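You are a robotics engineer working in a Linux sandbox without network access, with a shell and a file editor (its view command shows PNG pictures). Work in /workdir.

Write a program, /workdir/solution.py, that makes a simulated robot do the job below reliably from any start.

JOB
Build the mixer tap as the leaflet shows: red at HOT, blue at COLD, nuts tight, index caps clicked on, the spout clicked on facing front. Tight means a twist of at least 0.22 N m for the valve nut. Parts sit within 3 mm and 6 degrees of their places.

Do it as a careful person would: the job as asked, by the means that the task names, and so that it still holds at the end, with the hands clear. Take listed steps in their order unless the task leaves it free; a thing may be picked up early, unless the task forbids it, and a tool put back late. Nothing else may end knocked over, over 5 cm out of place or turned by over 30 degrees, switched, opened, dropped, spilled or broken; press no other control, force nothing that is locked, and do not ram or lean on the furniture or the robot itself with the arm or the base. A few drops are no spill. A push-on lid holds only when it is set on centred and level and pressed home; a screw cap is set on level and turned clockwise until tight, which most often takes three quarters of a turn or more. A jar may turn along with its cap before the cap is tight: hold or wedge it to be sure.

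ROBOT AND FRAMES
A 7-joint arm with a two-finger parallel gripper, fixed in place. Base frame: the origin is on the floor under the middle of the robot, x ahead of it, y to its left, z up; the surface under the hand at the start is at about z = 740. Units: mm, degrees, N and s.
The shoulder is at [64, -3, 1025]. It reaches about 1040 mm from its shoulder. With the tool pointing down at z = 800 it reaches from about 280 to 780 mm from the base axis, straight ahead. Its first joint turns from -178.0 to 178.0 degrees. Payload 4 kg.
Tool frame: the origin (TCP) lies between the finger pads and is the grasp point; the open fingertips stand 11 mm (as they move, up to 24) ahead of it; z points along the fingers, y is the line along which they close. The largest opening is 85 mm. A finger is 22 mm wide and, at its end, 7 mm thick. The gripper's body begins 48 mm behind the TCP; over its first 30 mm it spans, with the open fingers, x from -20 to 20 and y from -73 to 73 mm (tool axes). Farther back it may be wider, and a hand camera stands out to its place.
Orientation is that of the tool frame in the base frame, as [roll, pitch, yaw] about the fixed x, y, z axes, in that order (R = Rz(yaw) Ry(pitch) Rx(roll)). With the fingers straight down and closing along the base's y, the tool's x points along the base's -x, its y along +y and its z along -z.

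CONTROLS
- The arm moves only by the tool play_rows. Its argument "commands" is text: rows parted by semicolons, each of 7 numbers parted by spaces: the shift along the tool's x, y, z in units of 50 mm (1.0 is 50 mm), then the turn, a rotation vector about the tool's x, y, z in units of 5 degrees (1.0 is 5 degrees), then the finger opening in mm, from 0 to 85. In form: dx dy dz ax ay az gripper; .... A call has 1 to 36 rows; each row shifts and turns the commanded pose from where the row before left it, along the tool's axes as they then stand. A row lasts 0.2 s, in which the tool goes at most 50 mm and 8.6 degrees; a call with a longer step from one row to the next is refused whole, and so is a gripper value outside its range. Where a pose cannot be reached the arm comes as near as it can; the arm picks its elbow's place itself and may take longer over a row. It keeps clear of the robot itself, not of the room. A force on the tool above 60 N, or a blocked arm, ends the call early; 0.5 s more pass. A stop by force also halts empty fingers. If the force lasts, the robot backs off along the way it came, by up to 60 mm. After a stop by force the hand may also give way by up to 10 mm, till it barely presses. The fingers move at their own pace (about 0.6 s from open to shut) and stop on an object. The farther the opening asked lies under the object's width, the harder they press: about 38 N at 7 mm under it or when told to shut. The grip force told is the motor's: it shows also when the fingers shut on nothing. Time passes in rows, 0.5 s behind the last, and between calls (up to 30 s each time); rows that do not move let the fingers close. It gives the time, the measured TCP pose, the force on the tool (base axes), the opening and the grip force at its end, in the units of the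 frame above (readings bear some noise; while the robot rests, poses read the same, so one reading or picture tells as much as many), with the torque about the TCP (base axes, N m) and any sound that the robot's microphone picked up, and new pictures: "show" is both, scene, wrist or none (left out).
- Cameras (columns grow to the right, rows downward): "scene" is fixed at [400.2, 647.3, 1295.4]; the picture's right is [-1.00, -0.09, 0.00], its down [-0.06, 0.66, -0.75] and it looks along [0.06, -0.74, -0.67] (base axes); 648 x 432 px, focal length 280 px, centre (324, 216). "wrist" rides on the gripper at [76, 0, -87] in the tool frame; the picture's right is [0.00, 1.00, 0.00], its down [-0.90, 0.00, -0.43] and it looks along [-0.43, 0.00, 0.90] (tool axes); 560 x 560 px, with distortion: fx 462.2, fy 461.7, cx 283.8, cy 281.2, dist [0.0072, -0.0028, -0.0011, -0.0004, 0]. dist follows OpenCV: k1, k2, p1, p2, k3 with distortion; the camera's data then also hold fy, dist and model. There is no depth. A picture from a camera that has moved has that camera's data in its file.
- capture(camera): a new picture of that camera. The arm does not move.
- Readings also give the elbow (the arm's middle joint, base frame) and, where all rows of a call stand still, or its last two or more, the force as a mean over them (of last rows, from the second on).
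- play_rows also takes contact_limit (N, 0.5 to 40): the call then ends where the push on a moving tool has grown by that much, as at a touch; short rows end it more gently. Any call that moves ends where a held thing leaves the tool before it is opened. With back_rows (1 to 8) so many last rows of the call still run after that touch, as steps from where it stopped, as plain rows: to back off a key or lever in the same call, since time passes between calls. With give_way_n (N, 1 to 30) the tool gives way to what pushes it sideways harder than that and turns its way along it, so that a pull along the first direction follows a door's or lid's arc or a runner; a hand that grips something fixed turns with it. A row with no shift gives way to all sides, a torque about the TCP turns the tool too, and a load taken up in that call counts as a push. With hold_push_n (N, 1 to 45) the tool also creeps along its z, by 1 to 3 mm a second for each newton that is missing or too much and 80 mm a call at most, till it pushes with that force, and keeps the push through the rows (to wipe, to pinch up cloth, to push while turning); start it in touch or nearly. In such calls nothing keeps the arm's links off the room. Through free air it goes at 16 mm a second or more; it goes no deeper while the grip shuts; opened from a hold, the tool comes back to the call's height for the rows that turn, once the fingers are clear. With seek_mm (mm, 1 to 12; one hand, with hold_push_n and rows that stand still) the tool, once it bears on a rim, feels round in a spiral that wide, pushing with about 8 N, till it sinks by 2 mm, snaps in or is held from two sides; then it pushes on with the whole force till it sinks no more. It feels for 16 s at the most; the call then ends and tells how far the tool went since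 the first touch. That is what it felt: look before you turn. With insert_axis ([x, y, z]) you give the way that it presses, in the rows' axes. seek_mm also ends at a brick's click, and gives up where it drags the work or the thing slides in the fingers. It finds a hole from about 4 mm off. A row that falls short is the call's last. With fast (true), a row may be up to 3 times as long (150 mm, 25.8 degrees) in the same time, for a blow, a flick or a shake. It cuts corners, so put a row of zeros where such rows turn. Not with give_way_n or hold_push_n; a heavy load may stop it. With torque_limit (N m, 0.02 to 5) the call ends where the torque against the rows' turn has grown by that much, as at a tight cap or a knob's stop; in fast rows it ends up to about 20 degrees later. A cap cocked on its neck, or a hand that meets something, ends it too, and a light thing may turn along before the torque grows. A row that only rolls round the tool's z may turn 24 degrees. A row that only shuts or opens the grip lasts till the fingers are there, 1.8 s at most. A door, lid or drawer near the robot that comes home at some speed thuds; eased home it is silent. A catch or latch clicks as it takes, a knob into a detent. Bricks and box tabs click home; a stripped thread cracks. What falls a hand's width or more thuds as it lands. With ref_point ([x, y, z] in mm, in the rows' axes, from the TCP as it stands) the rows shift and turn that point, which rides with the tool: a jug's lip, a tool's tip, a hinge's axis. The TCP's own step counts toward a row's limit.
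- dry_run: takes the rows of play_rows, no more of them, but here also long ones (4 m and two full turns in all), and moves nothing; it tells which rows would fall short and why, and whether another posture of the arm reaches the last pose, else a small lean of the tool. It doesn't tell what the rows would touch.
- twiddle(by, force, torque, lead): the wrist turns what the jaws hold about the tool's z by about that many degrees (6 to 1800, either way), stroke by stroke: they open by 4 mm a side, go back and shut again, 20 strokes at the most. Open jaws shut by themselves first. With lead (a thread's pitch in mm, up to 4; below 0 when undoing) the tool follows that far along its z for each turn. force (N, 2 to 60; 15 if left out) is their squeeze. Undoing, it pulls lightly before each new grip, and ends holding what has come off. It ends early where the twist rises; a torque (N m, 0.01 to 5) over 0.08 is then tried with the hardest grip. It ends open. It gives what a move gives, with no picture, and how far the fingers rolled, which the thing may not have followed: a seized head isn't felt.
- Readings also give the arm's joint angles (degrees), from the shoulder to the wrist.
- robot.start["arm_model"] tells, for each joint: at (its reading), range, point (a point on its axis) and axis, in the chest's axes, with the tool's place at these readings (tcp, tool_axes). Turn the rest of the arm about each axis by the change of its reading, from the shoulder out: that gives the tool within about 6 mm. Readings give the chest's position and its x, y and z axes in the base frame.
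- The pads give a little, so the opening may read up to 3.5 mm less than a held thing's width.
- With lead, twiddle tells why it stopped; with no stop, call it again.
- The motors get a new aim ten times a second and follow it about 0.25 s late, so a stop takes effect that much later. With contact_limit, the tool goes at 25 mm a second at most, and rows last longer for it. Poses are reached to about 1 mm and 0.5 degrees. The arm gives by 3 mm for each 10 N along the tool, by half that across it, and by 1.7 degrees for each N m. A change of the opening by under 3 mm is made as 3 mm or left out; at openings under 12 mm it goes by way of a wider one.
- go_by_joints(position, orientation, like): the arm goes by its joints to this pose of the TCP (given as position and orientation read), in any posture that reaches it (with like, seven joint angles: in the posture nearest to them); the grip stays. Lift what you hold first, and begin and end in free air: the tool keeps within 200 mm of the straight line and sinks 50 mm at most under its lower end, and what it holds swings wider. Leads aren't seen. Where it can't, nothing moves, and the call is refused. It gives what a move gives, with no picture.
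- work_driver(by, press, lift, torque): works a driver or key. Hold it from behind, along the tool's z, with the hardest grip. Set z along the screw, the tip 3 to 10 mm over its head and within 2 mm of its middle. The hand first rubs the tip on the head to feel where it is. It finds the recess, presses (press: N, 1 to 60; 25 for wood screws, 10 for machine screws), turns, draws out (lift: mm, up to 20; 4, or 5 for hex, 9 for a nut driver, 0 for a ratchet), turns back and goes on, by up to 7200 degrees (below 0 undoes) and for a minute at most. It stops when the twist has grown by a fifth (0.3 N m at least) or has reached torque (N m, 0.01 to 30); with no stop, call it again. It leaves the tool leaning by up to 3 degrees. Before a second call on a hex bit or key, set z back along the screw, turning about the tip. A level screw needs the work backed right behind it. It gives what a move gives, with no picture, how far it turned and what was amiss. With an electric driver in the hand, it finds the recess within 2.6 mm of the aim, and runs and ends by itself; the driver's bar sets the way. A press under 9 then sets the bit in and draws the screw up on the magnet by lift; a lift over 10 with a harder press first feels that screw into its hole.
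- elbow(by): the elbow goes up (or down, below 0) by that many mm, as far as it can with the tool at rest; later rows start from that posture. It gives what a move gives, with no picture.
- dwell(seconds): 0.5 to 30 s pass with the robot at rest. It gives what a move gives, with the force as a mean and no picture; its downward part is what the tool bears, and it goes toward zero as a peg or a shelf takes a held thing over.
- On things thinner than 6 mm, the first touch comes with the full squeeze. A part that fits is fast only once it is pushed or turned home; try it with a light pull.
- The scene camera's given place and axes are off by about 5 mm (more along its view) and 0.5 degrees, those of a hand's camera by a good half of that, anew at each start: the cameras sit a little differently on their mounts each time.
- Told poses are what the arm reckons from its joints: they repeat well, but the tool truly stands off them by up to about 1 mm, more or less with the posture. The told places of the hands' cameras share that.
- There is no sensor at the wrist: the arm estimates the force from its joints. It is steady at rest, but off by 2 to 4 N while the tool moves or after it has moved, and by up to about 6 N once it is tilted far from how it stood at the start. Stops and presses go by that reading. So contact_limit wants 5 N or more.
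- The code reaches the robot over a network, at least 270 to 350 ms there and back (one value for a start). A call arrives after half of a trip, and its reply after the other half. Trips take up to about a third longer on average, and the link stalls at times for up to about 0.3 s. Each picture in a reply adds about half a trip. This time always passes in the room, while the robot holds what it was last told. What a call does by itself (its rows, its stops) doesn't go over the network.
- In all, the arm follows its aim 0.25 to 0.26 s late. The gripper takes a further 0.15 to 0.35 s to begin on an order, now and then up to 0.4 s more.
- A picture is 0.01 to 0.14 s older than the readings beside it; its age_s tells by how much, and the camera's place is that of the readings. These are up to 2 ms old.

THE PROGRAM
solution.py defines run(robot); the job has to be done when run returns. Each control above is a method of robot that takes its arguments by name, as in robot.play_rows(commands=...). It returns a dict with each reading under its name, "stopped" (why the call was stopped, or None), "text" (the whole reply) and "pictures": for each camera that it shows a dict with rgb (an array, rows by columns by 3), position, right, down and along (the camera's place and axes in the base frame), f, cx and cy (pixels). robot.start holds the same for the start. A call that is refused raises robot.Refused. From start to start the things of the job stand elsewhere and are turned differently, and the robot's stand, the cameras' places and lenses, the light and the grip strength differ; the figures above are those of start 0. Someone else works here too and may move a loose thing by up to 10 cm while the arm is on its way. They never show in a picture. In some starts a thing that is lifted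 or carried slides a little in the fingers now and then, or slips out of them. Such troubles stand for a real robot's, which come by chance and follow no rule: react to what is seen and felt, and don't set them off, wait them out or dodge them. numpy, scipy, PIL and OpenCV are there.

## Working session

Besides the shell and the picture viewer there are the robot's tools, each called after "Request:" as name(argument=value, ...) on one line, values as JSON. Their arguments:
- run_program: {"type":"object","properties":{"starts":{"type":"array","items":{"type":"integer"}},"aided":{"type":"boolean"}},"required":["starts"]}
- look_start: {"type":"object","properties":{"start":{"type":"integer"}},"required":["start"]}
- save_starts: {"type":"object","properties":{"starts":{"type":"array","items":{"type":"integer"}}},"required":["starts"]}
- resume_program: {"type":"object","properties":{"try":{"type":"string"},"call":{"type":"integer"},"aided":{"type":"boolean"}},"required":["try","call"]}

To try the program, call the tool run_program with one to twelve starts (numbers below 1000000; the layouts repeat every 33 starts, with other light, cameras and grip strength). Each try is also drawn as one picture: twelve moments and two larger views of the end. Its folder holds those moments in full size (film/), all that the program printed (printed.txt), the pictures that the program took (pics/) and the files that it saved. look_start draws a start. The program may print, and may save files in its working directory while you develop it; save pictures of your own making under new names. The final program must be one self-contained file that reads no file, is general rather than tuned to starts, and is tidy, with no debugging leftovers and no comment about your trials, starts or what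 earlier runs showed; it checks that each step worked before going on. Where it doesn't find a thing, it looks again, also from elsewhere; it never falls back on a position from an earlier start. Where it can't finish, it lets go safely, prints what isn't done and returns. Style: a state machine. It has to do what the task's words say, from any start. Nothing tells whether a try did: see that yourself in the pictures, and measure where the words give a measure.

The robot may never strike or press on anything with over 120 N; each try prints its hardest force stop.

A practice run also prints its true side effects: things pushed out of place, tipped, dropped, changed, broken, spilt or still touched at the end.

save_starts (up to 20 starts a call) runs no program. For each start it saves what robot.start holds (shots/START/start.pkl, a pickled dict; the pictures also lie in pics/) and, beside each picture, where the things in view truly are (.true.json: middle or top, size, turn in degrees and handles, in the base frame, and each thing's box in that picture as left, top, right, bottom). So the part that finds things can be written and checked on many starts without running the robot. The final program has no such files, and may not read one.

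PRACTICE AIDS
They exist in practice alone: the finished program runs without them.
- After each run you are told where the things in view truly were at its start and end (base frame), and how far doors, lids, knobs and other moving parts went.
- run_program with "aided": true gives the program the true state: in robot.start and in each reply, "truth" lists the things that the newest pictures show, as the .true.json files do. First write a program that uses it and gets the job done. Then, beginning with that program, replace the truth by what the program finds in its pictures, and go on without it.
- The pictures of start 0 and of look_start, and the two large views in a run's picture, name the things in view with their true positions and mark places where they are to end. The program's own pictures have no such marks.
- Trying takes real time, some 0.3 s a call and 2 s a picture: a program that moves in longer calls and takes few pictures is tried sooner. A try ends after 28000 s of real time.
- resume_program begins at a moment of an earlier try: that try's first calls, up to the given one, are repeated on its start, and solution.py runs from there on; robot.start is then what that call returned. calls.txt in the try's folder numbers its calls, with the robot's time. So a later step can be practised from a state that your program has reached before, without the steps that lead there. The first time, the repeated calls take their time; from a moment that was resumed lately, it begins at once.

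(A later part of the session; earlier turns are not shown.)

```bash
cd /workdir; cat src/46_outline.py src/48_world.py
```

```text
# ---------------------------------------------------------------- parts in any posture

SPACING = 3.0           # between the points of an outline
SPOUT_LYING = 91.7      # the tilt of the spout's riser when it lies flat
MIRROR = 0.71           # the sides of a shiny bar that lies mirror the bench, so it seems thinner by this much
# An outline is a table of points: place, tangent, two normals of which one must face the camera by
# the given cosine, that cosine, the sideways offset of a silhouette, and whether it is a spot of colour.


def circle(height, radius, facing, side=0, least=0.0, y=0.0, painted=0):
    """A level circle that shows from above (facing 1) or below (-1) and, with `side`, on its near half."""
    angles = np.linspace(0, 2 * np.pi, int(2 * np.pi * radius / SPACING) + 1, endpoint=False)
    return [(radius * c, y + radius * s, height, -s, c, 0, 0, 0, facing, side * c, side * s, 0, least, 0, painted)
            for c, s in zip(np.cos(angles), np.sin(angles))]


def rod(start, end, radius):
    """The two silhouette lines of a round bar."""
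    start, end = np.array(start, float), np.array(end, float)
    n = int(np.ceil(np.linalg.norm(end - start) / SPACING))
    return [(*(start + (end - start) * (k + 0.5) / n), *unit(end - start), *[0] * 6, -1, offset, 0)
            for k in range(n) for offset in {radius, -radius}]


def chain(path, radius):
    return [point for a, b in zip(path, path[1:]) for point in rod(a, b, radius)]


def barrel(foot, top, radius, y=0.0):
    return (rod((0, y, foot), (0, y, top), radius)
            + circle(foot, radius, -1, 1, y=y) + circle(top, radius, 1, 1, y=y))


def cup(radius, height, hole, mouth, *inside):
    """A round part with a hole in its top and a mouth below; `inside` is a circle that shows through that."""
    return (barrel(0, height, radius) + circle(height, hole, 1, least=0.2) + circle(0, mouth, -1, least=0.2)
            + (circle(*inside, -1, least=0.6) if inside else []))


def spout_outline(radius=TUBE):
    path = [(0, 0, 38), *map(on_arch, np.linspace(0, 180, 32))]
    return barrel(0, 34, 14.5) + barrel(77, 100, 11.3, 2 * ARCH) + chain(path, radius)


def arms_outline():
    arms = [np.array([[r, 0, ARM_HEIGHT] for r in (13, 20, 23, 26)]) @ about_z(a) for a in (0, 90, 180, 270)]
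    return [point for a, b, c, d in arms for point in rod(a, b, 3.7) + rod(c, d, 4.7)]


def outline(kind):
    if kind in (RED_VALVE, BLUE_VALVE):
        return (barrel(0, 20, 11) + rod((0, 0, 22), (0, 0, 62), 4.6) + circle(62, 4.6, 1, 1)
                + circle(6, 11, 0, 1, 0.2) + circle(14, 11, 0, 1, 0.2) + circle(17, 11, 0, 1, 0.4, painted=1))
    if kind.colour:
        return (cup(9.5, 12, 0, 5.9, 9, 5.9) + rod((0, 0, 0), (0, 0, 11), MIRROR * 9.5)
                + circle(13, 7.8, 2, 1, 0.75, painted=1) + circle(14.4, 3, 2, 1, 0.75, painted=1))
    if kind is HANDLE:
        return cup(11.4, 21, 5.3, 6.9) + arms_outline()
    if kind is SPOUT:
        return spout_outline(MIRROR * TUBE)
    return cup(*{NUT: (20.6, 16, 5.5, 17.9, 11.5, 6.5), SHROUD: (24.9, 26, 5.7, 22.5, 22, 5.5),
                 RING: (17.6, 9, 10.8, 10.8), COLLAR: (22, 14, 10.9, 18.3, 10, 11.5)}[kind])


@dataclass
class Fallen:
    """A part in any posture: the middle of its foot and its axes."""
    kind: Kind
    foot: np.ndarray
    axes: np.ndarray
    score: float = 0.0

    @classmethod
    def like(cls, thing):
        return cls(thing.kind, thing.place, about_z(thing.yaw))

    @property
    def tilt(self):
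        return float(np.degrees(np.arccos(np.clip(self.axes[2, 2], -1, 1))))

    def flipped(self):
        return Fallen(self.kind, self.foot + self.kind.height * self.axes[:, 2], self.axes @ about_y(180), self.score)

    def lookalikes(self):
        """Poses that may be taken for this one: upside down, or the spout turned along its arch."""
        if self.kind is not SPOUT:
            return [(self.flipped().foot, self.flipped().axes)] * 3
        centre = np.array([0, ARCH, RISER])
        turned = [self.axes @ about_z(side) @ about_x(angle) for side in (0, 180) for angle in range(-40, 41, 10)]
        return [(self.foot + (self.axes - axes) @ centre, axes) for axes in turned]

    @property
    def spots(self):
        return self.foot + np.array(outline(self.kind))[:, :3] @ self.axes.T

    @property
    def waist(self):
        return self.foot + self.kind.waist * self.axes[:, 2]


def batches(places, axes, size=400):
    return [(places[k:k + size], axes[k:k + size]) for k in range(0, len(places), size)]


class Matcher:
    """Scores poses of an outline by how well it lies along the edges in some views."""

    def __init__(self, points, views, colour="", ground=lambda points: BENCH):
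        self.points, self.views, self.ground = np.array(points, np.float32), views, ground
        self.fields = [np.dstack([*edge_field(view.light, view.clear, 0.025),
                                  tinted(view.light, colour) * view.clear, view.clear]) for view in views]
        self.blur, self.blurred = None, []

    def score(self, places, axes, blur):
        """Edges found, less a toll on those looked for, as a share of the outline; edges are blurred in mm."""
        table, total = self.points, 0
        if blur != self.blur:
            self.blur, self.blurred = blur, []
            for view, field in zip(self.views, self.fields):
                sigma = blur * view.lens[0, 0] / (view.position[2] - BENCH)
                gain = np.float32([np.hypot(1, sigma)] * 2 + [1, 1])
                self.blurred.append(cv2.GaussianBlur(field, (0, 0), sigma) * gain)
        for view, field in zip(self.views, self.blurred):
            eye = np.einsum("mi,mij->mj", view.position - places, axes).astype(np.float32)
            to_picture = (view.lens @ view.axes @ axes).astype(np.float32).transpose(0, 2, 1)
            rays = table[:, :3] - eye[:, None]
            if table[:, 13].any():
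                rays += table[:, 13:14] * unit(np.cross(table[:, 3:6], rays))
            local, ahead = rays @ to_picture, table[:, 3:6] @ to_picture
            pixels = local[..., :2] / np.maximum(local[..., 2:], 1)
            u, v = np.moveaxis(ahead[..., :2] - pixels * ahead[..., 2:], -1, 0) / np.float32(view.lens[0, 0])
            cosine, sine, tint, clear = np.moveaxis(view.sample(field, pixels), -1, 0)
            length = np.hypot(u, v) + 1e-6
            along = ((v * v - u * u) * cosine - 2 * u * v * sine) / length
            found = np.where(table[:, 14], 2.5 * tint - 0.5 * clear, along)
            facing = np.maximum(unit(eye) @ table[:, 6:9].T, unit(eye) @ table[:, 9:12].T) > table[:, 12]
            total = total + np.mean(facing * (found - 0.25 * length * clear), axis=1)
        return total / len(self.views)

    def best(self, places, axes, count):
        """The poses that score best on blurred edges."""
        scores = [self.score(*batch, 2) for batch in batches(places, axes)]
        return [(places[k], axes[k]) for k in np.argsort(-np.concatenate(scores))[:count]]

    def spots(self, places, axes):
        """Some points of the outline in each of these poses."""
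        return places[..., None, :] + self.points[::3, :3] @ np.swapaxes(axes, -1, -2)

    def sunk(self, places, axes):
        """How far the outline reaches into the ground."""
        spots = self.spots(places, axes)
        girth = np.abs(self.points[::3, 13]) * (np.abs(axes[..., 2:, 2]) < 0.3)     # of its bars, where they lie
        return (self.ground(spots) + girth - spots[..., 2]).max(-1)

    def polish(self, poses, spread):
        """Improves each pose by random steps that shrink; `spread` is three shifts and three turns."""
        random, middle = np.random.default_rng(0), self.points[:, :3].mean(0)
        places, axes = map(np.array, zip(*poses))
        for blur, scale in zip(np.repeat([2, 1, 0.3], 6), np.geomspace(1.2, 0.08, 18)):
            shape = len(places), 32, 6
            steps = random.normal(size=shape) * spread * scale * (random.random(shape) < 0.6)
            steps[:, 0] = 0
            turns = Rotation.from_rotvec(steps[..., 3:].reshape(-1, 3), degrees=True).as_matrix()
            turned = turns.reshape(-1, 32, 3, 3) @ axes[:, None]
            moved = (places + axes @ middle)[:, None] + steps[..., :3] - turned @ middle
            scores = self.score(moved.reshape(-1, 3), turned.reshape(-1, 3, 3), blur).reshape(-1, 32)
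            scores -= 0.02 * np.maximum(self.sunk(moved, turned) - 1.5, 0)
            best = np.arange(len(places)), scores.argmax(1)
            places, axes = moved[best], turned[best]
        return list(zip(scores[best], zip(places, axes)))


def find_pose(kind, views, near, ground, guesses=()):
    """The pose of a part that covers about this place and rests in any way on the ground."""
    matcher, random = Matcher(outline(kind), views, kind.colour, ground), np.random.default_rng(0)
    spots, fits, spout = matcher.points[:, :3], [], kind is SPOUT
    swing = 1.2 if spout else 2.7       # the turn that moves the outline by a millimetre
    toll = 0.045 if spout else 0.025

    def seeds(tilt, scatter, n):
        angles = np.column_stack([random.uniform(0, 360, n), random.normal(tilt, scatter, n),
                                  random.normal(180 * (np.arange(n) % 2), scatter if spout else 360)])
        axes = Rotation.from_euler("ZYZ", angles, degrees=True).as_matrix()
        anchors = random.choice(spots, n) * (1 if spout else random.random((n, 1)) ** [1, 1, 0])
        places = near + random.normal(0, 5, (n, 3)) - np.einsum("mij,mj->mi", axes, anchors)
        places[:, 2] += np.concatenate([matcher.sunk(*batch) for batch in batches(places, axes)])
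        return matcher.best(places, axes, 12 if n > 10000 else 6)

    def even(pose):
        return np.ptp(ground(matcher.spots(*pose))) == 0

    def plain(poses, scatter=0):
        """Fits in a resting posture, which is less likely on uneven ground."""
        spread = [3, 3, 0.1 + 0.4 * spout, scatter, scatter, 3 * swing]
        return [(score - toll * (not even(pose)), pose) for score, pose in matcher.polish(poses, spread)]

    def askew(poses, spread):
        """Free fits, which have to be clearly better."""
        return [(score - toll, pose) for score, pose in matcher.polish(poses, np.repeat([spread, swing * spread], 3))]

    def best():
        return max(fits, key=lambda fit: fit[0])

    for tilt, scatter, n in [(SPOUT_LYING, 0, 20000)] if spout else [(0, 0, 1500), (180, 0, 1500), (92, 2, 15000)]:
        fits += plain(seeds(tilt, scatter, n), scatter)
    free = seeds(90, 15, 20000) if spout else seeds(90, 50, 12000)
    fits += askew([*free, *(pose for _, pose in fits[::3]), *guesses], 3)
    fits += askew(Fallen(kind, *best()[1]).lookalikes(), 1.5)
    place, axes = best()[1]
    if spout and abs(axes[2, 0]) > 0.99 and even((place, axes)):     # there it can only lie flat
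        flat = about_z(bearing(axes[:, 2])) @ about_y(SPOUT_LYING) @ about_z(180 * (axes[2, 0] > 0))
        fits = plain([(place + matcher.sunk(place, flat) * UP, flat)] * 3)
    return Fallen(kind, *best()[1], best()[0])


def fit_upright(points, views, things, shift, height, yaw, tilt=0.0):
    """The best of these upright poses of an outline, improved within about these spreads."""
    matcher = Matcher(points, views)
    poses = matcher.best(*map(np.array, zip(*((thing.place, about_z(thing.yaw)) for thing in things))), 4)
    score, (place, axes) = max(matcher.polish(poses, [shift, shift, height, tilt, tilt, yaw]), key=lambda fit: fit[0])
    return Thing(place, bearing(axes[:, 0]), things[0].kind, score)


def stand_outline():
    """The spout and the board that it stands on, from the spout's foot."""
    corners = [(-25, -25, 0), (25, -25, 0), (25, 145, 0), (-25, 145, 0), (-25, -25, 0)]
    return spout_outline() + circle(1, 3.7, 1, y=40) + circle(1, 3.7, 1, y=80) + chain(corners, 0)


def spout_on_stand(views, guess):
    """The spout on its stand near a guess, or None. Its y axis points to the outlet."""
    spout = fit_upright(stand_outline(), views, [guess], 1.5, 0, 0.5)
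    return spout if spout.score > 0.06 else None


def spout_on_tap(views, place):
    """The spout on the tap, or None. Till it has clicked, it sags a little towards its outlet."""
    spout = fit_upright(spout_outline(), views, [Thing(place, yaw) for yaw in range(0, 360, 3)], 1, 1.5, 2, 1)
    return spout if spout.score > 0.015 else None


def find_stand(views, tap):
    """The spout on its stand behind the tap, or None."""
    places = tap.point([(x, y, STAND_HEIGHT) for x in range(80, 260, 4) for y in range(-300, 301, 4)])
    things = [Thing(place, tap.yaw + side, SPOUT) for place in places for side in (0, 180)]
    return spout_on_stand(views, fit_upright(stand_outline()[::3], views, things, 2, 0, 1))


def fit_leaflet(views, rough):
    """The leaflet's place, refined on its edges."""
    corners = [(LEAFLET_SLOPE * z, side * LEAFLET_WIDTH / 2, z) for side, z in ((-1, 120), (-1, 0), (1, 0), (1, 120))]
    things = [Thing(rough.point([x, y, 0]), rough.yaw + yaw)
              for x in range(-12, 13, 2) for y in range(-15, 16, 3) for yaw in np.arange(-3, 3.1, 0.5)]
    nearest = sorted(views, key=lambda view: apart(view.middle(), rough.place))[:9]
    return fit_upright(chain(corners, 0), nearest, things, 1.5, 0, 0.4)


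def find_changes(views, earlier, grid):
    """The places, on a grid of points, where the views show edges that earlier ones do not; best first."""
    def contrast(light):
        return np.linalg.norm(np.dstack([cv2.Sobel(light, cv2.CV_32F, *order, scale=1 / 8)
                                         for order in ((1, 0), (0, 1))]), axis=-1)

    total, count = 0, 0.5
    for view, before in zip(views, earlier):
        corners = view.middle() + [(x, y, 0) for x in (-200, 200) for y in (-200, 200)]
        warp = cv2.getPerspectiveTransform(*(np.float32(v.project(corners)) for v in (before, view)))
        known, clear = (cv2.warpPerspective(image, warp, view.size) for image in (contrast(before.light), before.clear))
        new = np.clip((contrast(view.light) - 1.3 * cv2.dilate(known, np.ones((3, 3), np.uint8))) / 0.05 - 0.4, 0, 1)
        clear = np.float32(clear * view.clear)
        total = total + view.sample(cv2.GaussianBlur(new * clear, (0, 0), 10), view.project(grid))
        count = count + view.sample(cv2.GaussianBlur(clear, (0, 0), 10), view.project(grid))
    change = total / count
    peaks = (change > 0.09) & (change == cv2.dilate(change, np.ones((15, 15), np.uint8)))
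    return grid[peaks][np.argsort(-change[peaks])]


# ---------------------------------------------------------------- what is known of the bench

class World:
    """The tap, the spout's stand, the leaflet, the loose parts and the parts already fitted."""

    def __init__(self):
        self.tap = self.stand = self.leaflet = None
        self.hot_side = 1
        self.loose = []
        self.fitted = []
        self.upright = []       # places of loose parts that are known to stand the right way up

    def station(self, name, height=0.0):
        side = {"hot": self.hot_side, "middle": 0, "cold": -self.hot_side}[name]
        return self.tap.point([0, side * SOCKET_Y, height])

    def seated(self, kind, name):
        """A part as it is to end on the tap. The spout's outlet then points to the front."""
        return Thing(self.station(name, kind.seat), self.tap.yaw + 90, kind)

    def fitted_at(self, kind, name):
        return next((part for part in self.fitted if part.kind is kind and apart(part.place, self.station(name)) < 6),
                    None)

    def twist(self, part):
        """How far a fitted handle or spout is turned from the way it is to stand."""
        return wrap(part.yaw - self.tap.yaw - 90, 90 if part.kind is HANDLE else 360)

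    def blocks(self, without=None):
        """Everything that stands on the bench but for one part, as blocks in the base frame."""
        fixed = ((self.tap, BODY_BLOCKS), (self.stand, STAND_BLOCKS), (self.leaflet, LEAFLET_BLOCKS))
        groups = [thing.blocks(blocks) for thing, blocks in fixed if thing]
        groups += [part.blocks(part_blocks(part.kind)) for part in self.loose + self.fitted
                   if not (without and part.kind is without.kind and apart(part.place, without.place) < 6)]
        return np.vstack(groups + [[column(0, 0, 1500, BENCH - 100)]])

    def top(self, name):
        """How high a station reaches with what is fitted on it."""
        return max(top for x, y, _, _, top, *_ in self.blocks() if apart((x, y), self.station(name)) < 2) - BENCH

    def around(self, part):
        """The blocks but for a part and what it sits on, which the fingers are made to pass closely."""
        blocks = self.blocks(without=part)
        under = (np.hypot(*(blocks[:, :2] - part.place[:2]).T) < 2) | (
            (blocks[:, 4] < part.place[2]) & (blocks[:, 2] == 0))
        return blocks[~under]

    def ground(self, points):
        """The height of the bench, the plate or the stand's board under each point, their very edges left out."""
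        on_plate = np.all(np.abs(self.tap.local(points)[..., :2]) < (53, 148), axis=-1)
        on_board = np.all(np.abs(self.stand.local(points)[..., :2] - (0, ARCH)) < (23, 83), axis=-1)
        return BENCH + PLATE_HEIGHT * on_plate + STAND_HEIGHT * on_board

    def open_bench(self, place):
        """Whether one of the tap's parts can stand here: near the plate, but not on it, the stand or the leaflet."""
        taken = ((self.tap, (-60, -155), (60, 155)), (self.stand, (-30, -30), (30, 150)),
                 (self.leaflet, (0, -LEAFLET_WIDTH / 2), (400, LEAFLET_WIDTH / 2)))
        return abs(self.tap.local(place)[1]) < 680 and not any(
            thing and np.all((thing.local(place)[:2] > low) & (thing.local(place)[:2] < high))
            for thing, low, high in taken)

    def trusts(self, part):
        return any(apart(part.place, place) < 6 for place in self.upright)

    def clear_spot(self, kind, spots):
        """Forgets the loose parts that were taken to stand where a part with these outline spots is."""
        def free(place):
            return np.hypot(*(np.atleast_2d(spots) - place)[:, :2].T).min() > 12.5

        self.loose = [part for part in self.loose if free(part.place) and not part.kind is kind is SPOUT]
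        self.upright = [place for place in self.upright if free(place)]

    def sightings(self, view, half=340):
        """The loose parts in a view. The tap and the leaflet's drawings are masked first."""
        for name in ("hot", "middle", "cold"):
            view.hide(self.station(name) + rim_points([(0, 0, 13, 26), (0, 0, 90, 26), (0, 0, 120, 12)])[0])
        if self.leaflet:
            view.hide(self.leaflet.point([(LEAFLET_SLOPE * z + 10, side * (LEAFLET_WIDTH / 2 - 10), z)
                                          for z in (0, min(LEAFLET_HEIGHT, 0.6 * (view.position[2] - BENCH)))
                                          for side in (-1, 1)]))
        return [part for part in find_parts(view, half) if self.open_bench(part.place)]

    def take_stock(self, views):
        """Replaces the small loose parts by those in these views."""
        seen = [part for view in views for part in self.sightings(view)]
        support = [sum(other.score for other in seen if other.kind is part.kind and apart(other.place, part.place) < 6)
                   for part in seen]
        for part, total in zip(seen, support):
            part.score += 0.2 * (total - part.score)
        self.loose = strongest(seen) + [part for part in self.loose if part.kind is SPOUT]

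    def notice(self, view, half):
        """Adds the parts in a view that stand where none was known."""
        self.loose += [part for part in self.sightings(view, half)
                       if all(apart(part.place, other.place) > 25 for other in self.loose)]
```

```bash
cd /workdir; cat src/50_plan.py
```

```text
# ---------------------------------------------------------------- choosing poses and paths

LOOK_BACK = 75.0        # the hand looks at a part from this far behind the grasp
LEANS = (0, 2, 5, -5, 8, -10, 12, -15, 16, 20, 25, 30, 35, 40, 45, 50)
HANDLE_LEAN = 16        # at more than this the pads ride up on a handle's arms
LEAST_ROOM = 3.0
HANDY = 500.0           # distance from the shoulder at which the hand can lean every way
LOW_LEANS = (-41, 63)   # the hand's range of lean with the fingertips on the bench
SITES = [(x, y, 0) for x in range(-170, 191, 40) for y in range(-340, 341, 40)]
SLIDES = (-20, 20, -45, 45)
DRAGS = [about_z(angle) @ [length, 0, 0] for length in (30, 55, 80) for angle in range(0, 360, 15)]
# Where a fallen part may come between the pads, best first: how far up from their tips and how far off their middle.
BITES = [(9, 0), (6, 0), (3, 0), (6, 7), (6, -7), (3, 7), (3, -7), (1, 0), (-1, 0)]
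IN_PLACE = np.zeros(3), np.eye(3)


@dataclass
class Hold:
    """How a part sits in the hand: its foot in the tool frame, and how the hand leans and heads while it is upright.

    The spout may also be held by its arch, where the tube has bent by some angle.
    """
    kind: Kind
    lean: float
    foot: np.ndarray
    spin: float = 0.0
    bend: float = 0.0

    @classmethod
    def planned(cls, kind, lean):
        """The lowest corner of the fingertips stays at the kind's height, whatever the lean."""
        up = attitude(0, lean).T @ UP
        if kind is SPOUT:
            return cls(kind, lean, -kind.tips * up)
        back = 0 if kind is HANDLE else np.clip(lean / 3, -6, 6)
        on_axis = np.array([-back, 0, fingertip(kind.width)])
        return cls(kind, lean, on_axis - (kind.tips + (PAD_WIDTH / 2 - abs(back)) * abs(up[0])) * up)

    def pose(self, foot, heading):
        """The hand's pose that has the part standing upright on this foot."""
        rotation = attitude(heading, self.lean)
        return foot - rotation @ self.foot, rotation

    def tilts(self):
        """The tilts at which the hand can set the part on the bench, the least first.

        One that cannot stand on its edge is let go a little past that, to tip onto its foot.
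        """
        edge = 78 if self.kind is HANDLE else 90
        tilts = (edge, -edge) if self.kind is SPOUT else (0, edge, -edge, 180)
        return [tilt for tilt in tilts if LOW_LEANS[0] <= wrap(self.lean - tilt) <= LOW_LEANS[1]]

    def spheres(self):
        """The part as spheres in the tool frame, also where it would hang if it slid."""
        blocks = part_blocks(self.kind) + [column(0, 0, self.kind.shape[0][0], 0, -self.kind.slack)]
        beads = np.array([(x, y, z, radius) for x, y, radius, foot, top, *_ in blocks
                          for z in np.linspace(foot + min(radius, 12), max(top - radius, foot + 12), 4)], float)
        to_tool = about_x(-self.bend) @ attitude(self.spin, self.lean)
        return np.column_stack([self.foot + beads[:, :3] @ to_tool, beads[:, 3]])


@dataclass
class Access:
    """A way to a part: the hold, the hand's heading, and how far before or behind the part it comes down."""
    cost: float
    hold: Hold
    heading: float
    slide: np.ndarray


def backed(pose, distance):
    return pose[0] - distance * pose[1][:, 2], pose[1]


def lifted(pose, distance):
    return pose[0] + distance * UP, pose[1]


def balls(points, radius):
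    return np.column_stack([points, np.full(len(points), radius)])


def crowding(room):
    """The cost of passing something this closely."""
    return 300 / np.clip(room, 0.5, 25)


def open_for(kind):
    return max(kind.width + 14, 30)


class Planner:
    """Chooses poses that the arm reaches and paths that keep clear of what stands on the bench."""

    def __init__(self, arm, world):
        self.arm, self.world = arm, world
        self.floor = BENCH      # ways across that are higher than this are tried first
        self.misses = []        # poses in which a grip has failed

    def reaches(self, *poses):
        return all(self.arm.joints(pose) is not None for pose in poses)

    def doubt(self, pose):
        """The cost of a grip that is like those which failed."""
        return 300 * sum(apart3(pose, miss) < 20 and angle_between(pose, miss) < 20 for miss in self.misses)

    @staticmethod
    def sees(pose, point, blocks):
        """Whether no block hides a point from the hand's camera."""
        camera = pose[0] + pose[1] @ CAMERA_AT
        sight = np.linspace(camera, point + 30 * unit(camera - point), 16)
        return clearance([IN_PLACE], balls(sight, 9), blocks) > 0

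    def view(self, target, distance, slant=0.0, heading=None):
        """A free pose whose camera looks at the target, as nearly `slant` degrees from straight down as it can."""
        heading = self.arm.azimuth(target) if heading is None else heading
        spheres, blocks = hand_spheres(85), self.world.blocks()
        for angle in sorted(range(-21, 45, 3), key=lambda angle: abs(angle - slant - 0.5)):
            rotation = attitude(heading, CAMERA_LEAN + angle)
            pose = target - distance * attitude(heading, angle)[:, 2] - rotation @ CAMERA_AT, rotation
            if self.reaches(pose) and clearance([pose], spheres, blocks) > 20:
                return pose
        return None

    def headings(self, hold, thing):
        """The headings from which a part can be gripped: a handle between its arms, the spout across its arch."""
        if thing.kind is SPOUT:
            return [thing.yaw + hold.spin]
        if thing.kind is HANDLE:
            return thing.yaw + np.arange(45, 360, 90)
        return self.arm.azimuth(thing.place) + np.arange(-130, 131, 6.5)

    def gate(self, pose, slide):
        """Where the hand comes down before it slides to a pose."""
        return self.arm.eased((pose[0] + slide + 6 * UP, pose[1])) if slide.any() else pose

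    def ends(self, access, place):
        """The poses on a way in: where the hand looks from, its gate, and where it grips."""
        pose = access.hold.pose(place, access.heading)
        gate = self.gate(pose, access.slide) or pose
        return self.arm.eased(backed(gate, LOOK_BACK)), gate, pose

    def access(self, hold, thing, slides=(0,), rise=0.0):
        """The best way for the open hand to a part and up again, or None. It can rise so far without leaning."""
        spheres, blocks = hand_spheres(open_for(hold.kind)), self.world.around(thing)
        arch = thing.blocks(part_blocks(SPOUT)[3:]) if thing.kind is SPOUT else None
        best = None
        for heading in self.headings(hold, thing):
            pose = hold.pose(thing.place, heading)
            most = clearance([pose], spheres, blocks) if self.reaches(pose, lifted(pose, rise)) else -np.inf
            aside = abs(wrap(heading - self.arm.azimuth(thing.place)))
            for length in slides if most >= LEAST_ROOM else ():
                slide = about_z(heading) @ [length, 0, 0]
                cost = 0.6 * abs(hold.lean) + 0.03 * aside + 0.3 * abs(length) + self.doubt(pose)
                if best and best.cost < cost + crowding(most):
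                    continue
                gate = self.gate(pose, slide)
                look, high = (gate and self.arm.eased(move(gate, LOOK_BACK)) for move in (backed, lifted))
                if not (look and high):
                    continue
                room = clearance(line(gate, pose, 10) + line(gate, look, 12) + line(gate, high, 12), spheres, blocks)
                if arch is not None:
                    room = min(room, clearance(line(look, pose, 10), spheres, arch))
                cost += crowding(room) + 30 * (not self.sees(look, thing.place + hold.kind.height * UP, blocks))
                if room >= LEAST_ROOM and (not best or cost < best.cost):
                    best = Access(cost, hold, heading, slide)
        return best

    def hover(self, kind, station):
        """Where a part's foot is before it is lowered onto its place."""
        return self.world.station(station, self.world.top(station) + max(16, kind.slack + 8))

    def placing(self, hold, station):
        """The best way to set a held part on its place, or None. A spout that was picked up may go on askew."""
        seated = self.world.seated(hold.kind, station)
        rise = self.hover(hold.kind, station)[2] - seated.place[2]
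        twists = (0, -25, 25) if hold.kind is SPOUT and abs(hold.lean) > max(LEANS) else (0,)
        ways = (self.access(hold, Thing(seated.place, seated.yaw + twist, hold.kind), rise=rise) for twist in twists)
        return next(filter(None, ways), None)

    def grasp(self, part, station=None):
        """The best grasp on a part, from which it can also be fitted at the station if one is given; or None.

        Where something overhangs the part, the hand comes down before or behind it and slides in.
        """
        best = None
        for slides in ((0,), SLIDES):
            for lean in (lean for lean in LEANS if part.kind is not HANDLE or lean <= HANDLE_LEAN):
                if best and best.cost < 0.6 * abs(lean) + 17 + 20 * (slides is SLIDES):
                    break
                taking = self.access(Hold.planned(part.kind, lean), part, slides)
                if (taking and (not best or taking.cost < best.cost)
                        and (not station or self.placing(taking.hold, station))):
                    best = taking
        return best

    @staticmethod
    def grips(part):
        """The grips on a fallen part in which the hand points well down: lean, spin, bend, place and rotation."""
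        spout = part.kind is SPOUT
        level = bearing(part.axes[2]) if part.tilt % 180 > 5 else 0
        spins = {SPOUT: (0, 180), HANDLE: (0, 90, 180, 270)}.get(part.kind, level + np.arange(0, 360, 15))
        for bend, spin, lean in itertools.product(range(0, 181 if spout else 1, 30), spins, range(-180, 180, 3)):
            rotation = part.axes @ about_x(-bend) @ attitude(spin, lean)
            if (rotation[2, 2] < -np.cos(np.radians(LOW_LEANS[1])) and abs(rotation[2, 1]) < 0.45 + 0.2 * spout
                    and (not spout or 50 <= abs(lean) <= 130)):
                yield lean, spin * spout, bend, part.foot + part.axes @ on_arch(bend) if bend else part.waist, rotation

    def strokes(self, hold, part):
        """How often a part has yet to be picked up, after this hold, before it is the right way up.

        The spout is fitted straight away if it lay flat, so that its pose in the hand is well known.
        """
        if part.kind is SPOUT and not hold.bend and abs(part.axes[2, 0]) > 0.999 and self.placing(hold, "middle"):
            return 0
        return min((round(abs(tilt) / 90) for tilt in hold.tilts()), default=9)

    def pick(self, part):
        """The grip on a fallen part that does most to right it: the strokes left, the hold and the pose; or None."""
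        kind, best = part.kind, None
        blocks = np.vstack([self.world.blocks(), column(0, 0, 1500, BENCH)])
        shut, opened = hand_spheres(kind.girth), hand_spheres(kind.girth + 14)
        for lean, spin, bend, place, rotation in self.grips(part):
            flank = np.outer(np.linspace(-1, 1, 9), attitude(spin, lean)[2]) * kind.shape[0][1] / 2
            for depth, aside in BITES:
                pose = place + rotation @ [aside, 0, depth - fingertip(kind.girth)], rotation
                back = self.reaches(pose) and self.arm.eased(backed(pose, LOOK_BACK))
                if not back:
                    break
                on_pads = np.mean((np.abs(flank[:, 0] - aside) < PAD_WIDTH / 2 - 1) & (flank[:, 2] < depth - 1))
                if on_pads < 0.3 or clearance([pose], shut, blocks) < 1.8:
                    continue
                room = clearance(line(back, pose, 15) + [lifted(pose, 20)], opened, blocks[:-1])
                if room < 1.5:
                    continue
                hold = Hold(kind, lean, rotation.T @ (part.foot - pose[0]), spin, bend)
                cost = crowding(room) - 6 * depth + 3 * abs(aside) + 60 * abs(rotation[2, 1]) + 20 * rotation[2, 2]
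                cost += sum(0.25 * abs(wrap(lean - tilt) - 10) for tilt in hold.tilts()[:1]) + self.doubt(pose)
                if not best or cost < best[0]:
                    strokes = self.strokes(hold, part)
                    cost += strokes * (40 if kind is SPOUT else 1000)
                    if strokes < 9 and (not best or cost < best[0]):
                        best = cost, strokes, hold, pose
                break
        return best and best[1:]

    def nips(self, part):
        """The poses in which the fingers hold a part end to end, if it lies on its side."""
        length, spheres = part.kind.height, hand_spheres(part.kind.height)
        middle = part.foot + length / 2 * part.axes[:, 2]
        rotations = [attitude(bearing(part.axes[:, 2]) + side, lean)
                     for lean in (0, 15, -15, 30, -30, 45) for side in (90, -90)]
        poses = [(middle + r @ [aside, 0, depth - fingertip(length)], r)
                 for depth, aside in BITES[:7] for r in rotations]
        return [pose for pose in poses if abs(part.tilt - 90) < 20 and part.kind not in (HANDLE, SPOUT)
                and clearance([pose], spheres, np.array([column(0, 0, 1500, BENCH)])) > 1.8]

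    def presses(self, part):
        """The poses in which the shut fingertips rest on a part's top."""
        top = at_height(part.waist, max(spot[2] for spot in part.spots if apart(spot, part.waist) < 26))
        slants = [turn(about_z(side) @ [slant, 0, 0]) for slant in (0, 10, 20, 30, 40, 50)
                  for side in range(0, 360 if slant else 1, 30)]
        return [(top - r @ [*np.clip(-30 * r[2, :2], [-9, -5], [9, 5]), fingertip(0)], r) for slant in slants
                for r in (slant @ attitude(self.arm.azimuth(top) + aside) for aside in range(-150, 151, 30))]

    def drag(self, part):
        """How the fingers can draw a part into the open: their opening, their pose on it and the shift; or None."""
        blocks, spots = self.world.blocks(), balls(part.spots, 0)
        least = min(clearance([IN_PLACE], spots, blocks), 3) - 1

        def openness(shift):
            place = part.waist + shift
            funnel = np.array([(*(place + height * UP), 22 + 0.3 * height) for height in range(10, 250, 25)])
            beyond = abs(apart(place, self.arm.shoulder) - HANDY) - 200
            return clearance([IN_PLACE], funnel, blocks) - max(beyond, 0) - 0.1 * np.linalg.norm(shift)

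        shifts = [shift for shift in sorted(DRAGS, key=openness, reverse=True)
                  if clearance(line(IN_PLACE, (shift, np.eye(3)), 5), spots, blocks) >= least]
        for opening, poses, sink in ((part.kind.height + 12, self.nips(part), 0), (0, self.presses(part), 6)):
            spheres = hand_spheres(opening)
            poses = [pose for pose in poses if self.reaches(pose, backed(pose, 50))
                     and clearance(line(backed(pose, 50), lifted(pose, -sink), 10), spheres, blocks) > 1.5]
            for shift, pose in itertools.product(shifts, poses[:40]):
                end = pose[0] + shift, pose[1]
                path = line(pose, end, 8) + line(end, backed(end, 50), 10)
                if self.reaches(end, path[-1]) and clearance(path, spheres, blocks) > 1.5:
                    return opening, pose, shift
        return None

    def site(self, hold, near, station):
        """A free place to set a held part down, from which it can be taken further: its rest and the hand's pose."""
        kind, blocks = hold.kind, self.world.blocks()
        spheres = np.vstack([hand_spheres(kind.girth + 14), hold.spheres()])
        spots = sorted(self.world.tap.point(SITES),
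                       key=lambda spot: apart(spot, near) + 1.5 * abs(apart(spot, self.arm.shoulder) - HANDY))
        for tilt, spot, aside in itertools.product(hold.tilts(), spots, (0, 45, -45, 90, -90)):
            heading = self.arm.azimuth(spot) + aside
            axes = about_z(heading) @ about_y(tilt) @ about_z(-hold.spin) @ about_x(hold.bend)
            rest = Fallen(kind, np.zeros(3), axes)
            rest.foot = spot - at_height(rest.waist, rest.spots[:, 2].min())
            rotation = attitude(heading, hold.lean - tilt)
            pose = rest.foot - rotation @ hold.foot, rotation
            poses = [pose, lifted(pose, 50), backed(pose, 50)]
            if not self.reaches(*poses) or clearance(poses, spheres, blocks) < 25:
                continue
            if tilt == 0 and self.grasp(Thing(spot, heading, kind), station):
                return rest, pose
            again = tilt and self.pick(rest)
            if again and (again[0] < round(abs(tilt) / 90) or kind is HANDLE and tilt != 180):
                return rest, pose
        raise Trouble("there is no free place to set it down")

    def route(self, start, joints, goal, spheres, straight=False):
        """The lowest clear way: straight up to one pose, across to another, straight down.

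        The way across is that of the joints or, if asked for and the joints can follow, a straight one.
        Returns its poses and, unless it is straight, the joint angles at its end.
        """
        arm, blocks = self.arm, self.world.blocks()
        lofty = np.vstack([blocks, column(0, 0, 1500, BENCH + RED_VALVE.height)])
        least = min(3, clearance([start, goal], spheres, blocks) - 1)
        heights = sorted(BENCH + np.r_[0, 100:420:15, 420:661:30], key=lambda height: max(self.floor - height, 0))

        def raised(pose, height):
            """The pose at this height, or as near to it as the arm reaches."""
            rises = np.arange(height - pose[0][2], 1, -30)
            return next(filter(None, (arm.eased(lifted(pose, rise)) for rise in rises)), pose)

        for least, height in itertools.product((least, least - 15), heights):
            up, down = raised(start, height), raised(goal, height)
            across, ending = [up] + line(up, down, 6, 2.5), None
            if not (straight and self.reaches(*across)
                    and np.abs(np.diff([arm.joints(pose) for pose in across], axis=0)).max() < 12):
                ending = arm.joints(down, arm.joints(goal))
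                across = arm.swing(up, joints if up is start else arm.joints(up, joints), down, ending)
            if (clearance(across, spheres, lofty) >= 14
                    and clearance(line(start, up, 12) + line(down, goal, 12), spheres, blocks) >= least):
                return across, ending
        raise Trouble("there is no clear way for the hand")

    def nut_stroke(self, foot):
        """The heading at which a clockwise stroke on a nut begins, and the stroke's length."""
        hold, spheres = Hold.planned(NUT, 0), hand_spheres(NUT.width + 12)
        blocks = self.world.around(Thing(foot, 0, NUT))
        offsets = np.arange(135, -136, -15)
        poses = [hold.pose(foot, self.arm.azimuth(foot) + offset) for offset in offsets]
        free = [self.reaches(pose, lifted(pose, 60)) and clearance([pose], spheres, blocks) > 6 for pose in poses]
        runs = [(n, -abs(offsets[i] + offsets[i + n]), i) for n in range(3, 13) for i in range(len(offsets) - n)
                if all(free[i:i + n + 1])]
        if not runs:
            raise Trouble("there is no room to turn the nut")
        n, _, first = max(runs)
        return self.arm.azimuth(foot) + offsets[first], 15 * n
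```

```bash
cd /workdir; cat dev/excases.py; echo ------; cat dev/t41.py; echo ------; cat dev/t42.py; echo -----; cat dev/hooks.py; echo ----; cat dev/inject.py; cat dev/lib.py
```

```text
import re,os
def examine_cases(pattern):
    """Every close look of the runs that match, with the truth where there is one."""
    out=[]
    for log in sorted(glob.glob(f'/workdir/runs/{pattern}/log.txt')):
        T=open(log).read()
        if 'suspects [(' not in T or not os.path.exists(log.replace('log.txt','shots.pkl')): continue
        run=log.split('/')[-2]; S=pickle.load(open(log.replace('log.txt','shots.pkl'),'rb')); L=T.split('\n')
        m=re.search(r"\('spout', (\[.*?\]),",T); ms=re.search(r'GRASP spout middle part (\[.*?\]) yaw (\S+)',T)
        for i,l in enumerate(L):
            if not l.startswith('EXAMINE') or 'suspects [(' not in L[i+1]: continue
            sus=eval(L[i+1].split('suspects')[1]); ids=[]; name=' '.join(l.split()[1:-1]); nxt=''
            for k in L[i+2:]:
                if k[:1].isupper() and not k.startswith('REF'): nxt=k; break
                c=re.search(r'capture (\d+)',k)
                if c: ids.append(int(c.group(1)))
            if not ids: continue
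            t=[t for k in ids for t in (S[k]['truth'] or []) if t['name'].endswith(name)]
            t=min(t,key=lambda t:apart(t['centre'],sus[0][0]),default=None)
            if t and apart(t['centre'],sus[0][0])>(120 if name=='spout' else 35): t=None
            out.append(dict(run=run,kind=name,line=i,shots=[S[k] for k in ids],truth=t,aided=S[ids[0]]['truth'] is not None,sus=sus[0],stand=eval(m.group(1)) if m else None,tap=S[ids[0]]['tap'],step=S[ids[0]]['step'],next=nxt))
    return out
def ex_world(c):
    w=World(); w.tap=Thing(*c['tap']); p=np.array([*c['stand'],BENCH+STAND_HEIGHT])
    w.stand=Thing(p,w.tap.yaw+(0 if abs(w.tap.local(p)[1]+126)<20 else 180),SPOUT)
    w.fitted=[w.seated(k,st) for k,st in STEPS[:c['step']]]; w.loose=[w.stand] if c['kind']!='spout' else []
    return w
def ex_shots(c):
    for x in c['shots']:
        if x['pic']['rgb'].ndim!=3: x=dict(x,pic=dict(x['pic'],rgb=cv2.imdecode(x['pic']['rgb'],1)))
        yield x
------
exec(open('/workdir/dev/lib.py').read()); exec(open('/workdir/dev/excases.py').read())
C=pickle.load(open('/workdir/dev/excases.pkl','rb')); ims=[]
for i in map(int,sys.argv[1:]):
    c=C[i]; xs=list(ex_shots(c)); V=[mk(x) for x in xs]; w=ex_world(c); kind=KINDS[c['kind']]
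    p=find_pose(kind,V,np.array(c['sus'][0]),w.ground)
    per=[Matcher(outline(kind),[v],kind.colour).score(p.foot[None],p.axes[None],0.3)[0] for v in V]
    print(i,c['kind'],'S %.3f tilt %.0f'%(p.score,p.tilt),(p.foot+p.axes[:,2]*kind.height/2).round(1),c['truth'] and (c['truth']['centre'],c['truth']['tilt'],c['truth']['yaw']),np.round(per,2))
    row=[draw(x,kind,p.foot,p.axes,250,75) for x in xs]; ims+=row+[row[0]*0]*(4-len(row))
sheet(ims,'a',4)
------
exec(open('/workdir/dev/lib.py').read()); exec(open('/workdir/dev/excases.py').read())
C=pickle.load(open('/workdir/dev/excases.pkl','rb')); R=[]
for i,c in enumerate(C):
    t=c['truth']; kind=KINDS[c['kind']]
    if not t or t['tilt']>0 or kind is SPOUT or c['run']<'035': continue
    foot=np.array([*t['centre'][:2],t['foot_top_z'][0]]); axes=about_z(t['yaw']); s=''
    for x in ex_shots(c):
        v=mk(x); M=Matcher(outline(kind),[v],kind.colour)
        g=np.array([(a,b) for a in np.arange(-6,6.1,.5) for b in np.arange(-6,6.1,.5)])
        sc=M.score(foot+g@v.axes[:2],np.tile(axes,(len(g),1,1)),0.3); k=sc.argmax()
        head=wrap(bearing(x['pose'][1][:,1])+90-bearing(x['pose'][0][:2]-[64,-3])); 
        s+='  h%4.0f (%4.1f,%4.1f) %.2f'%(head,*g[k],sc[k]); R.append((c['run'],head,*g[k],sc[k]))
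    if c['run'][:3]=='043' or np.abs([r[2:4] for r in R[-len(c['shots']):]]).max()>2.5: print(i,c['run'],c['kind'][-6:],s)
E=np.array([r[1:] for r in R]); print(len(E),np.percentile(np.hypot(E[:,1],E[:,2]),[50,75,90,97]))
-----


# ---- development only: logging
import pickle, sys, time, traceback
LOG = open('log.txt', 'w'); SHOTS = []; DEV = dict(extra=True, state='')
def dlog(*a):
    print(*a, file=LOG); LOG.flush()
_print = print
def print(*a, **k):
    if k: _print(*a, **k)
    elif str(a[0]).startswith(('Not done', 'The tap', 'CRASH', 'calls')): DEV.setdefault('said', []).append(' '.join(map(str, a)))
def r1(x): return np.round(np.asarray(x, float), 1).tolist()
class Spy:
    def __init__(s, robot):
        s.r = robot; s.start = robot.start; s.Refused = robot.Refused; s.n = 0; s.job = None; s.T = {}
    def __getattr__(s, name):
        def call(**k):
            try: r = getattr(s.r, name)(**k)
            except s.r.Refused as e:
                dlog('REFUSED', name, e); raise
            s.n += 1
            if name == 'capture':
                j = s.job; pic = r['pictures'][k['camera']]
                SHOTS.append(dict(n=s.n, state=DEV['state'], step=13 - len(j.todo), pic={a: (cv2.imencode('.jpg', b, [1, 98])[1] if a == 'rgb' else b) for a, b in pic.items()}, cam=k['camera'], pose=j.hand.pose, gap=j.hand.gap, mount=j.mount, tap=j.world.tap and (j.world.tap.place, j.world.tap.yaw), truth=r.get('truth'), hold=j.hold and (j.hold.lean, j.hold.foot)))
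                s.truth = r.get('truth') or []
                for t in s.truth:
                    old = s.T.setdefault(t['name'], [])
                    if not any(np.linalg.norm(np.subtract(o['centre'], t['centre'])) < 1.5 and abs(o['tilt'] - t['tilt']) < 3 for o in old):
                        if len(j.todo) < 13 or DEV['state'] not in ('seek_tap', 'survey', 'calibrate'): dlog('      TRUE', t['name'], t['centre'], 'yaw', t['yaw'], 'tilt', t['tilt'], t['foot_top_z'])
                        old.append(t)
                dlog('   #%d capture %d' % (s.n, len(SHOTS) - 1))
            else:
                extra = [l for l in r['text'].split('\n') if not l.startswith(('time', 'position', 'orientation', 'ft_force', 'wrist_torque', 'finger_gap', 'grasp_force', 'joint', 'elbow', 'chest', 'mean force'))]
                dlog('   #%d %s t%.0f' % (s.n, name[:4], r['time']), {a: b for a, b in k.items() if a not in ('commands', 'like', 'position', 'orientation')} or '', 'aim', r1(s.job.hand.aim[0]) if name == 'play_rows' else r1(k.get('position', 0)), 'at', r['position'], r['orientation'], 'F', r['ft_force'], 'T', r['wrist_torque'], 'g', r['finger_gap'], 'q3 %.0f' % r['joint angles'][2], ' | '.join(extra)[:300].replace("the force on the tool changed by as much as was asked; the commanded pose now lies on the row's line, as far along as the tool got", 'TOUCH'))
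            return r
        return call
def spy_state(name):
    f = getattr(Job, name)
    def g(self, *a):
        DEV['state'] = name
        dlog(name.upper(), self.todo[0][0].name + ' ' + self.todo[0][1] if self.todo else '', *a, *(['part', r1(self.part.place), 'yaw %.0f' % self.part.yaw, 'lean', self.access.hold.lean, 'head %.0f' % self.access.heading] if name in ('approach', 'grasp') else []))
        if DEV['extra'] and name in ('carry', 'fit'):
            self.hand.play([self.hand.aim] * 1); self.robot.capture(camera='wrist')
            t = min([t for t in self.robot.truth if t['name'].endswith(self.kind.name)], key=lambda t: apart(t['centre'], self.foot()), default=None)
            if t and self.kind is not SPOUT:
                R = about_z(bearing(self.hand.pose[1][:, 0]))
                dlog('   INHAND', name, self.kind.name, r1((np.array(t['centre']) - self.foot() - UP * t['size'][2] / 2) @ R), 'tilt', t['tilt'], 'gap', self.hand.gap)
        if name == 'calibrate' or name == 'choose' and len(self.todo) == 13: dlog('   tap', r1(self.world.tap.place), round(self.world.tap.yaw, 2), r1(self.mount), [(p.kind.name, r1(p.place[:2]), round(p.score, 2)) for p in self.world.loose])
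        if DEV['extra'] and name in ('setback',) and isinstance(a[0], Dropped):
            self.robot.capture(camera='wrist'); self.robot.capture(camera='scene')
        if name == 'setback' and not isinstance(a[0], (Dropped, Trouble)): dlog('Traceback', repr(a[0]), traceback.format_exception(a[0])[-3:])
        if name in ('aim', 'advance') and self.kind in (HANDLE, SPOUT): dlog('   twist %.1f' % self.world.twist(self.part))
        if name == 'pick_up': dlog('   fallen', r1(self.part.waist), 'axis', np.round(self.part.axes[:, 2], 2).tolist(), 'S %.2f' % self.part.score)
        if name == 'examine': dlog('   suspects', [(r1(p.waist), round(p.tilt), round(float(p.score), 2)) for p in self.suspects])
        if name == 'set_down': dlog('   hold lean', self.hold.lean, r1(self.hold.foot), self.hold.tilts())
        if name == 'carry' and 'inject' in globals(): inject(self)
        if name == 'fit' and 'inject' in globals(): inject_fit(self)
        return f(self, *a)
    setattr(Job, name, g)
for _n in [n for n, f in list(vars(Job).items()) if callable(f) and n not in ('__init__', 'run', 'guarded', 'travel', 'look', 'look_down', 'foot', 'look_closely', 'look_at_stand', 'count_in', 'push_home', 'close_on', 'retreat', 'let_off', 'reach_for', 'within_reach')]: spy_state(_n)
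def run(robot):
    spy = Spy(robot); job = spy.job = Job(spy); DEV['extra'] = 'truth' in robot.start; t0 = time.time()
    try: job.run()
    except Exception: traceback.print_exc(file=LOG); print('CRASH', traceback.format_exc()[-300:])
    finally:
        LOG.flush(); pickle.dump(SHOTS, open('shots.pkl', 'wb')); print('calls', spy.n, 'sim', job.hand.reading['time'], 'real', round(time.time() - t0)); _print(DEV['said'][0], len(DEV['said']) - 1, DEV['said'][-1])
----

# ---- experiment: let parts go on their way, to practise the recovery
INJECT = dict(done=set(), rng=None)
def inject(job):
    step = 13 - len(job.todo); hand = job.hand
    if INJECT['rng'] is None: INJECT['rng'] = np.random.default_rng(int(np.asarray(job.robot.start['pictures']['wrist']['rgb'], float).sum()))
    rng = INJECT['rng']
    if step in INJECT['done']: return
    INJECT['done'].add(step)
    if rng.random() > CHANCE.get(job.kind.name.split()[-1], 0.4): return
    t = rng.uniform(0.0, 0.8) ** 1.5; goal = (1 - t) * job.foot() + t * job.world.station(job.station)
    goal[2] = BENCH + rng.uniform(55, 150)
    spheres = np.vstack([hand_spheres(70), job.hold.spheres()])
    pose = job.hold.pose(goal, job.access.heading)
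    lean = turn([*rng.normal(0, 18 if job.kind is not SPOUT else 3, 2), 0])
    for up in range(0, 200, 10):
        p = job.arm.eased((pose[0] + up * UP, lean @ pose[1]))
        if p and clearance([p], spheres, job.world.blocks()) > 12: break
    else: return
    job.travel(p); hand.grip(job.kind.width + 14); hand.play([hand.aim] * 6)
    dlog('INJECT', job.kind.name, r1(job.foot()))
    raise Dropped('it was let go')
CHANCE = dict(valve=0.25, nut=0.3, shroud=0.3, handle=0.3, cap=0.45, ring=0.4, collar=0.3, spout=1)

def inject_fit(job):
    if job.kind in (HANDLE, SPOUT) and INJECT['rng'].random() < 0.6:
        a = INJECT['rng'].uniform(-12, 12); job.access.heading += a; dlog('INJECT twist', round(a, 1))
        job.hand.move(job.hold.pose(job.foot(), job.access.heading), 5)
import sys,glob,pickle,time
exec(''.join(open(f).read() for f in sorted(glob.glob('/workdir/src/[1-5]*.py'))))
def shots(run):
    S=pickle.load(open(glob.glob(f'/workdir/runs/{run}*/shots.pkl')[0],'rb'))
    for x in S: x['pic']['rgb']=cv2.imdecode(x['pic']['rgb'],1)
    return S
def mk(x): return View(x['pic'],x['pose'],x['gap'],x['mount'])
def sheet(ims,name,cols=4,size=None):
    ims=[cv2.resize(i,(size,size),interpolation=cv2.INTER_AREA) if size else i for i in ims]
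    while len(ims)%cols: ims.append(ims[0]*0)
    cv2.imwrite(f'/workdir/view/{name}.png',np.vstack([np.hstack(ims[k:k+cols]) for k in range(0,len(ims),cols)])[...,::-1])
KINDS={k.name:k for k in SMALL_KINDS+[SPOUT]}
def cases(runs=('023_start76','023_start78','023_start83','023_start84','023_start85','023_start86','023_start87')):
    out=[]
    for r in runs:
        last=None
        for x in shots(r):
            if isinstance(x['state'],tuple):
                if last!=x['state']: out.append(dict(run=r,kind=KINDS[x['state'][1]],t=x['state'][2],shots=[]))
                last=x['state']; out[-1]['shots'].append(x)
    return out
def draw(x,kind,place,axes,size=140,h=62):
    v=mk(x); T=np.array(outline(kind),float); eye=(v.position-place)@axes; rays=T[:,:3]-eye
    P=T[:,:3]+T[:,13:14]*unit(np.cross(T[:,3:6],rays)); vis=np.maximum(T[:,6:9]@unit(eye),T[:,9:12]@unit(eye))>T[:,12]
    px=v.project(P@axes.T+place); c=px.mean(0)
    if kind is SPOUT: h=170
    k=size/(2*h); im=cv2.warpAffine(x['pic']['rgb'],np.array([[k,0,size/2-k*c[0]],[0,k,size/2-k*c[1]]]),(size,size),flags=cv2.INTER_CUBIC)
    for q in ((px-c)*k+size/2)[vis&(T[:,14]==0)]: cv2.circle(im,tuple(np.round(q*16).astype(int).tolist()),10,(0,255,0),-1,cv2.LINE_AA,4)
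    return im
```

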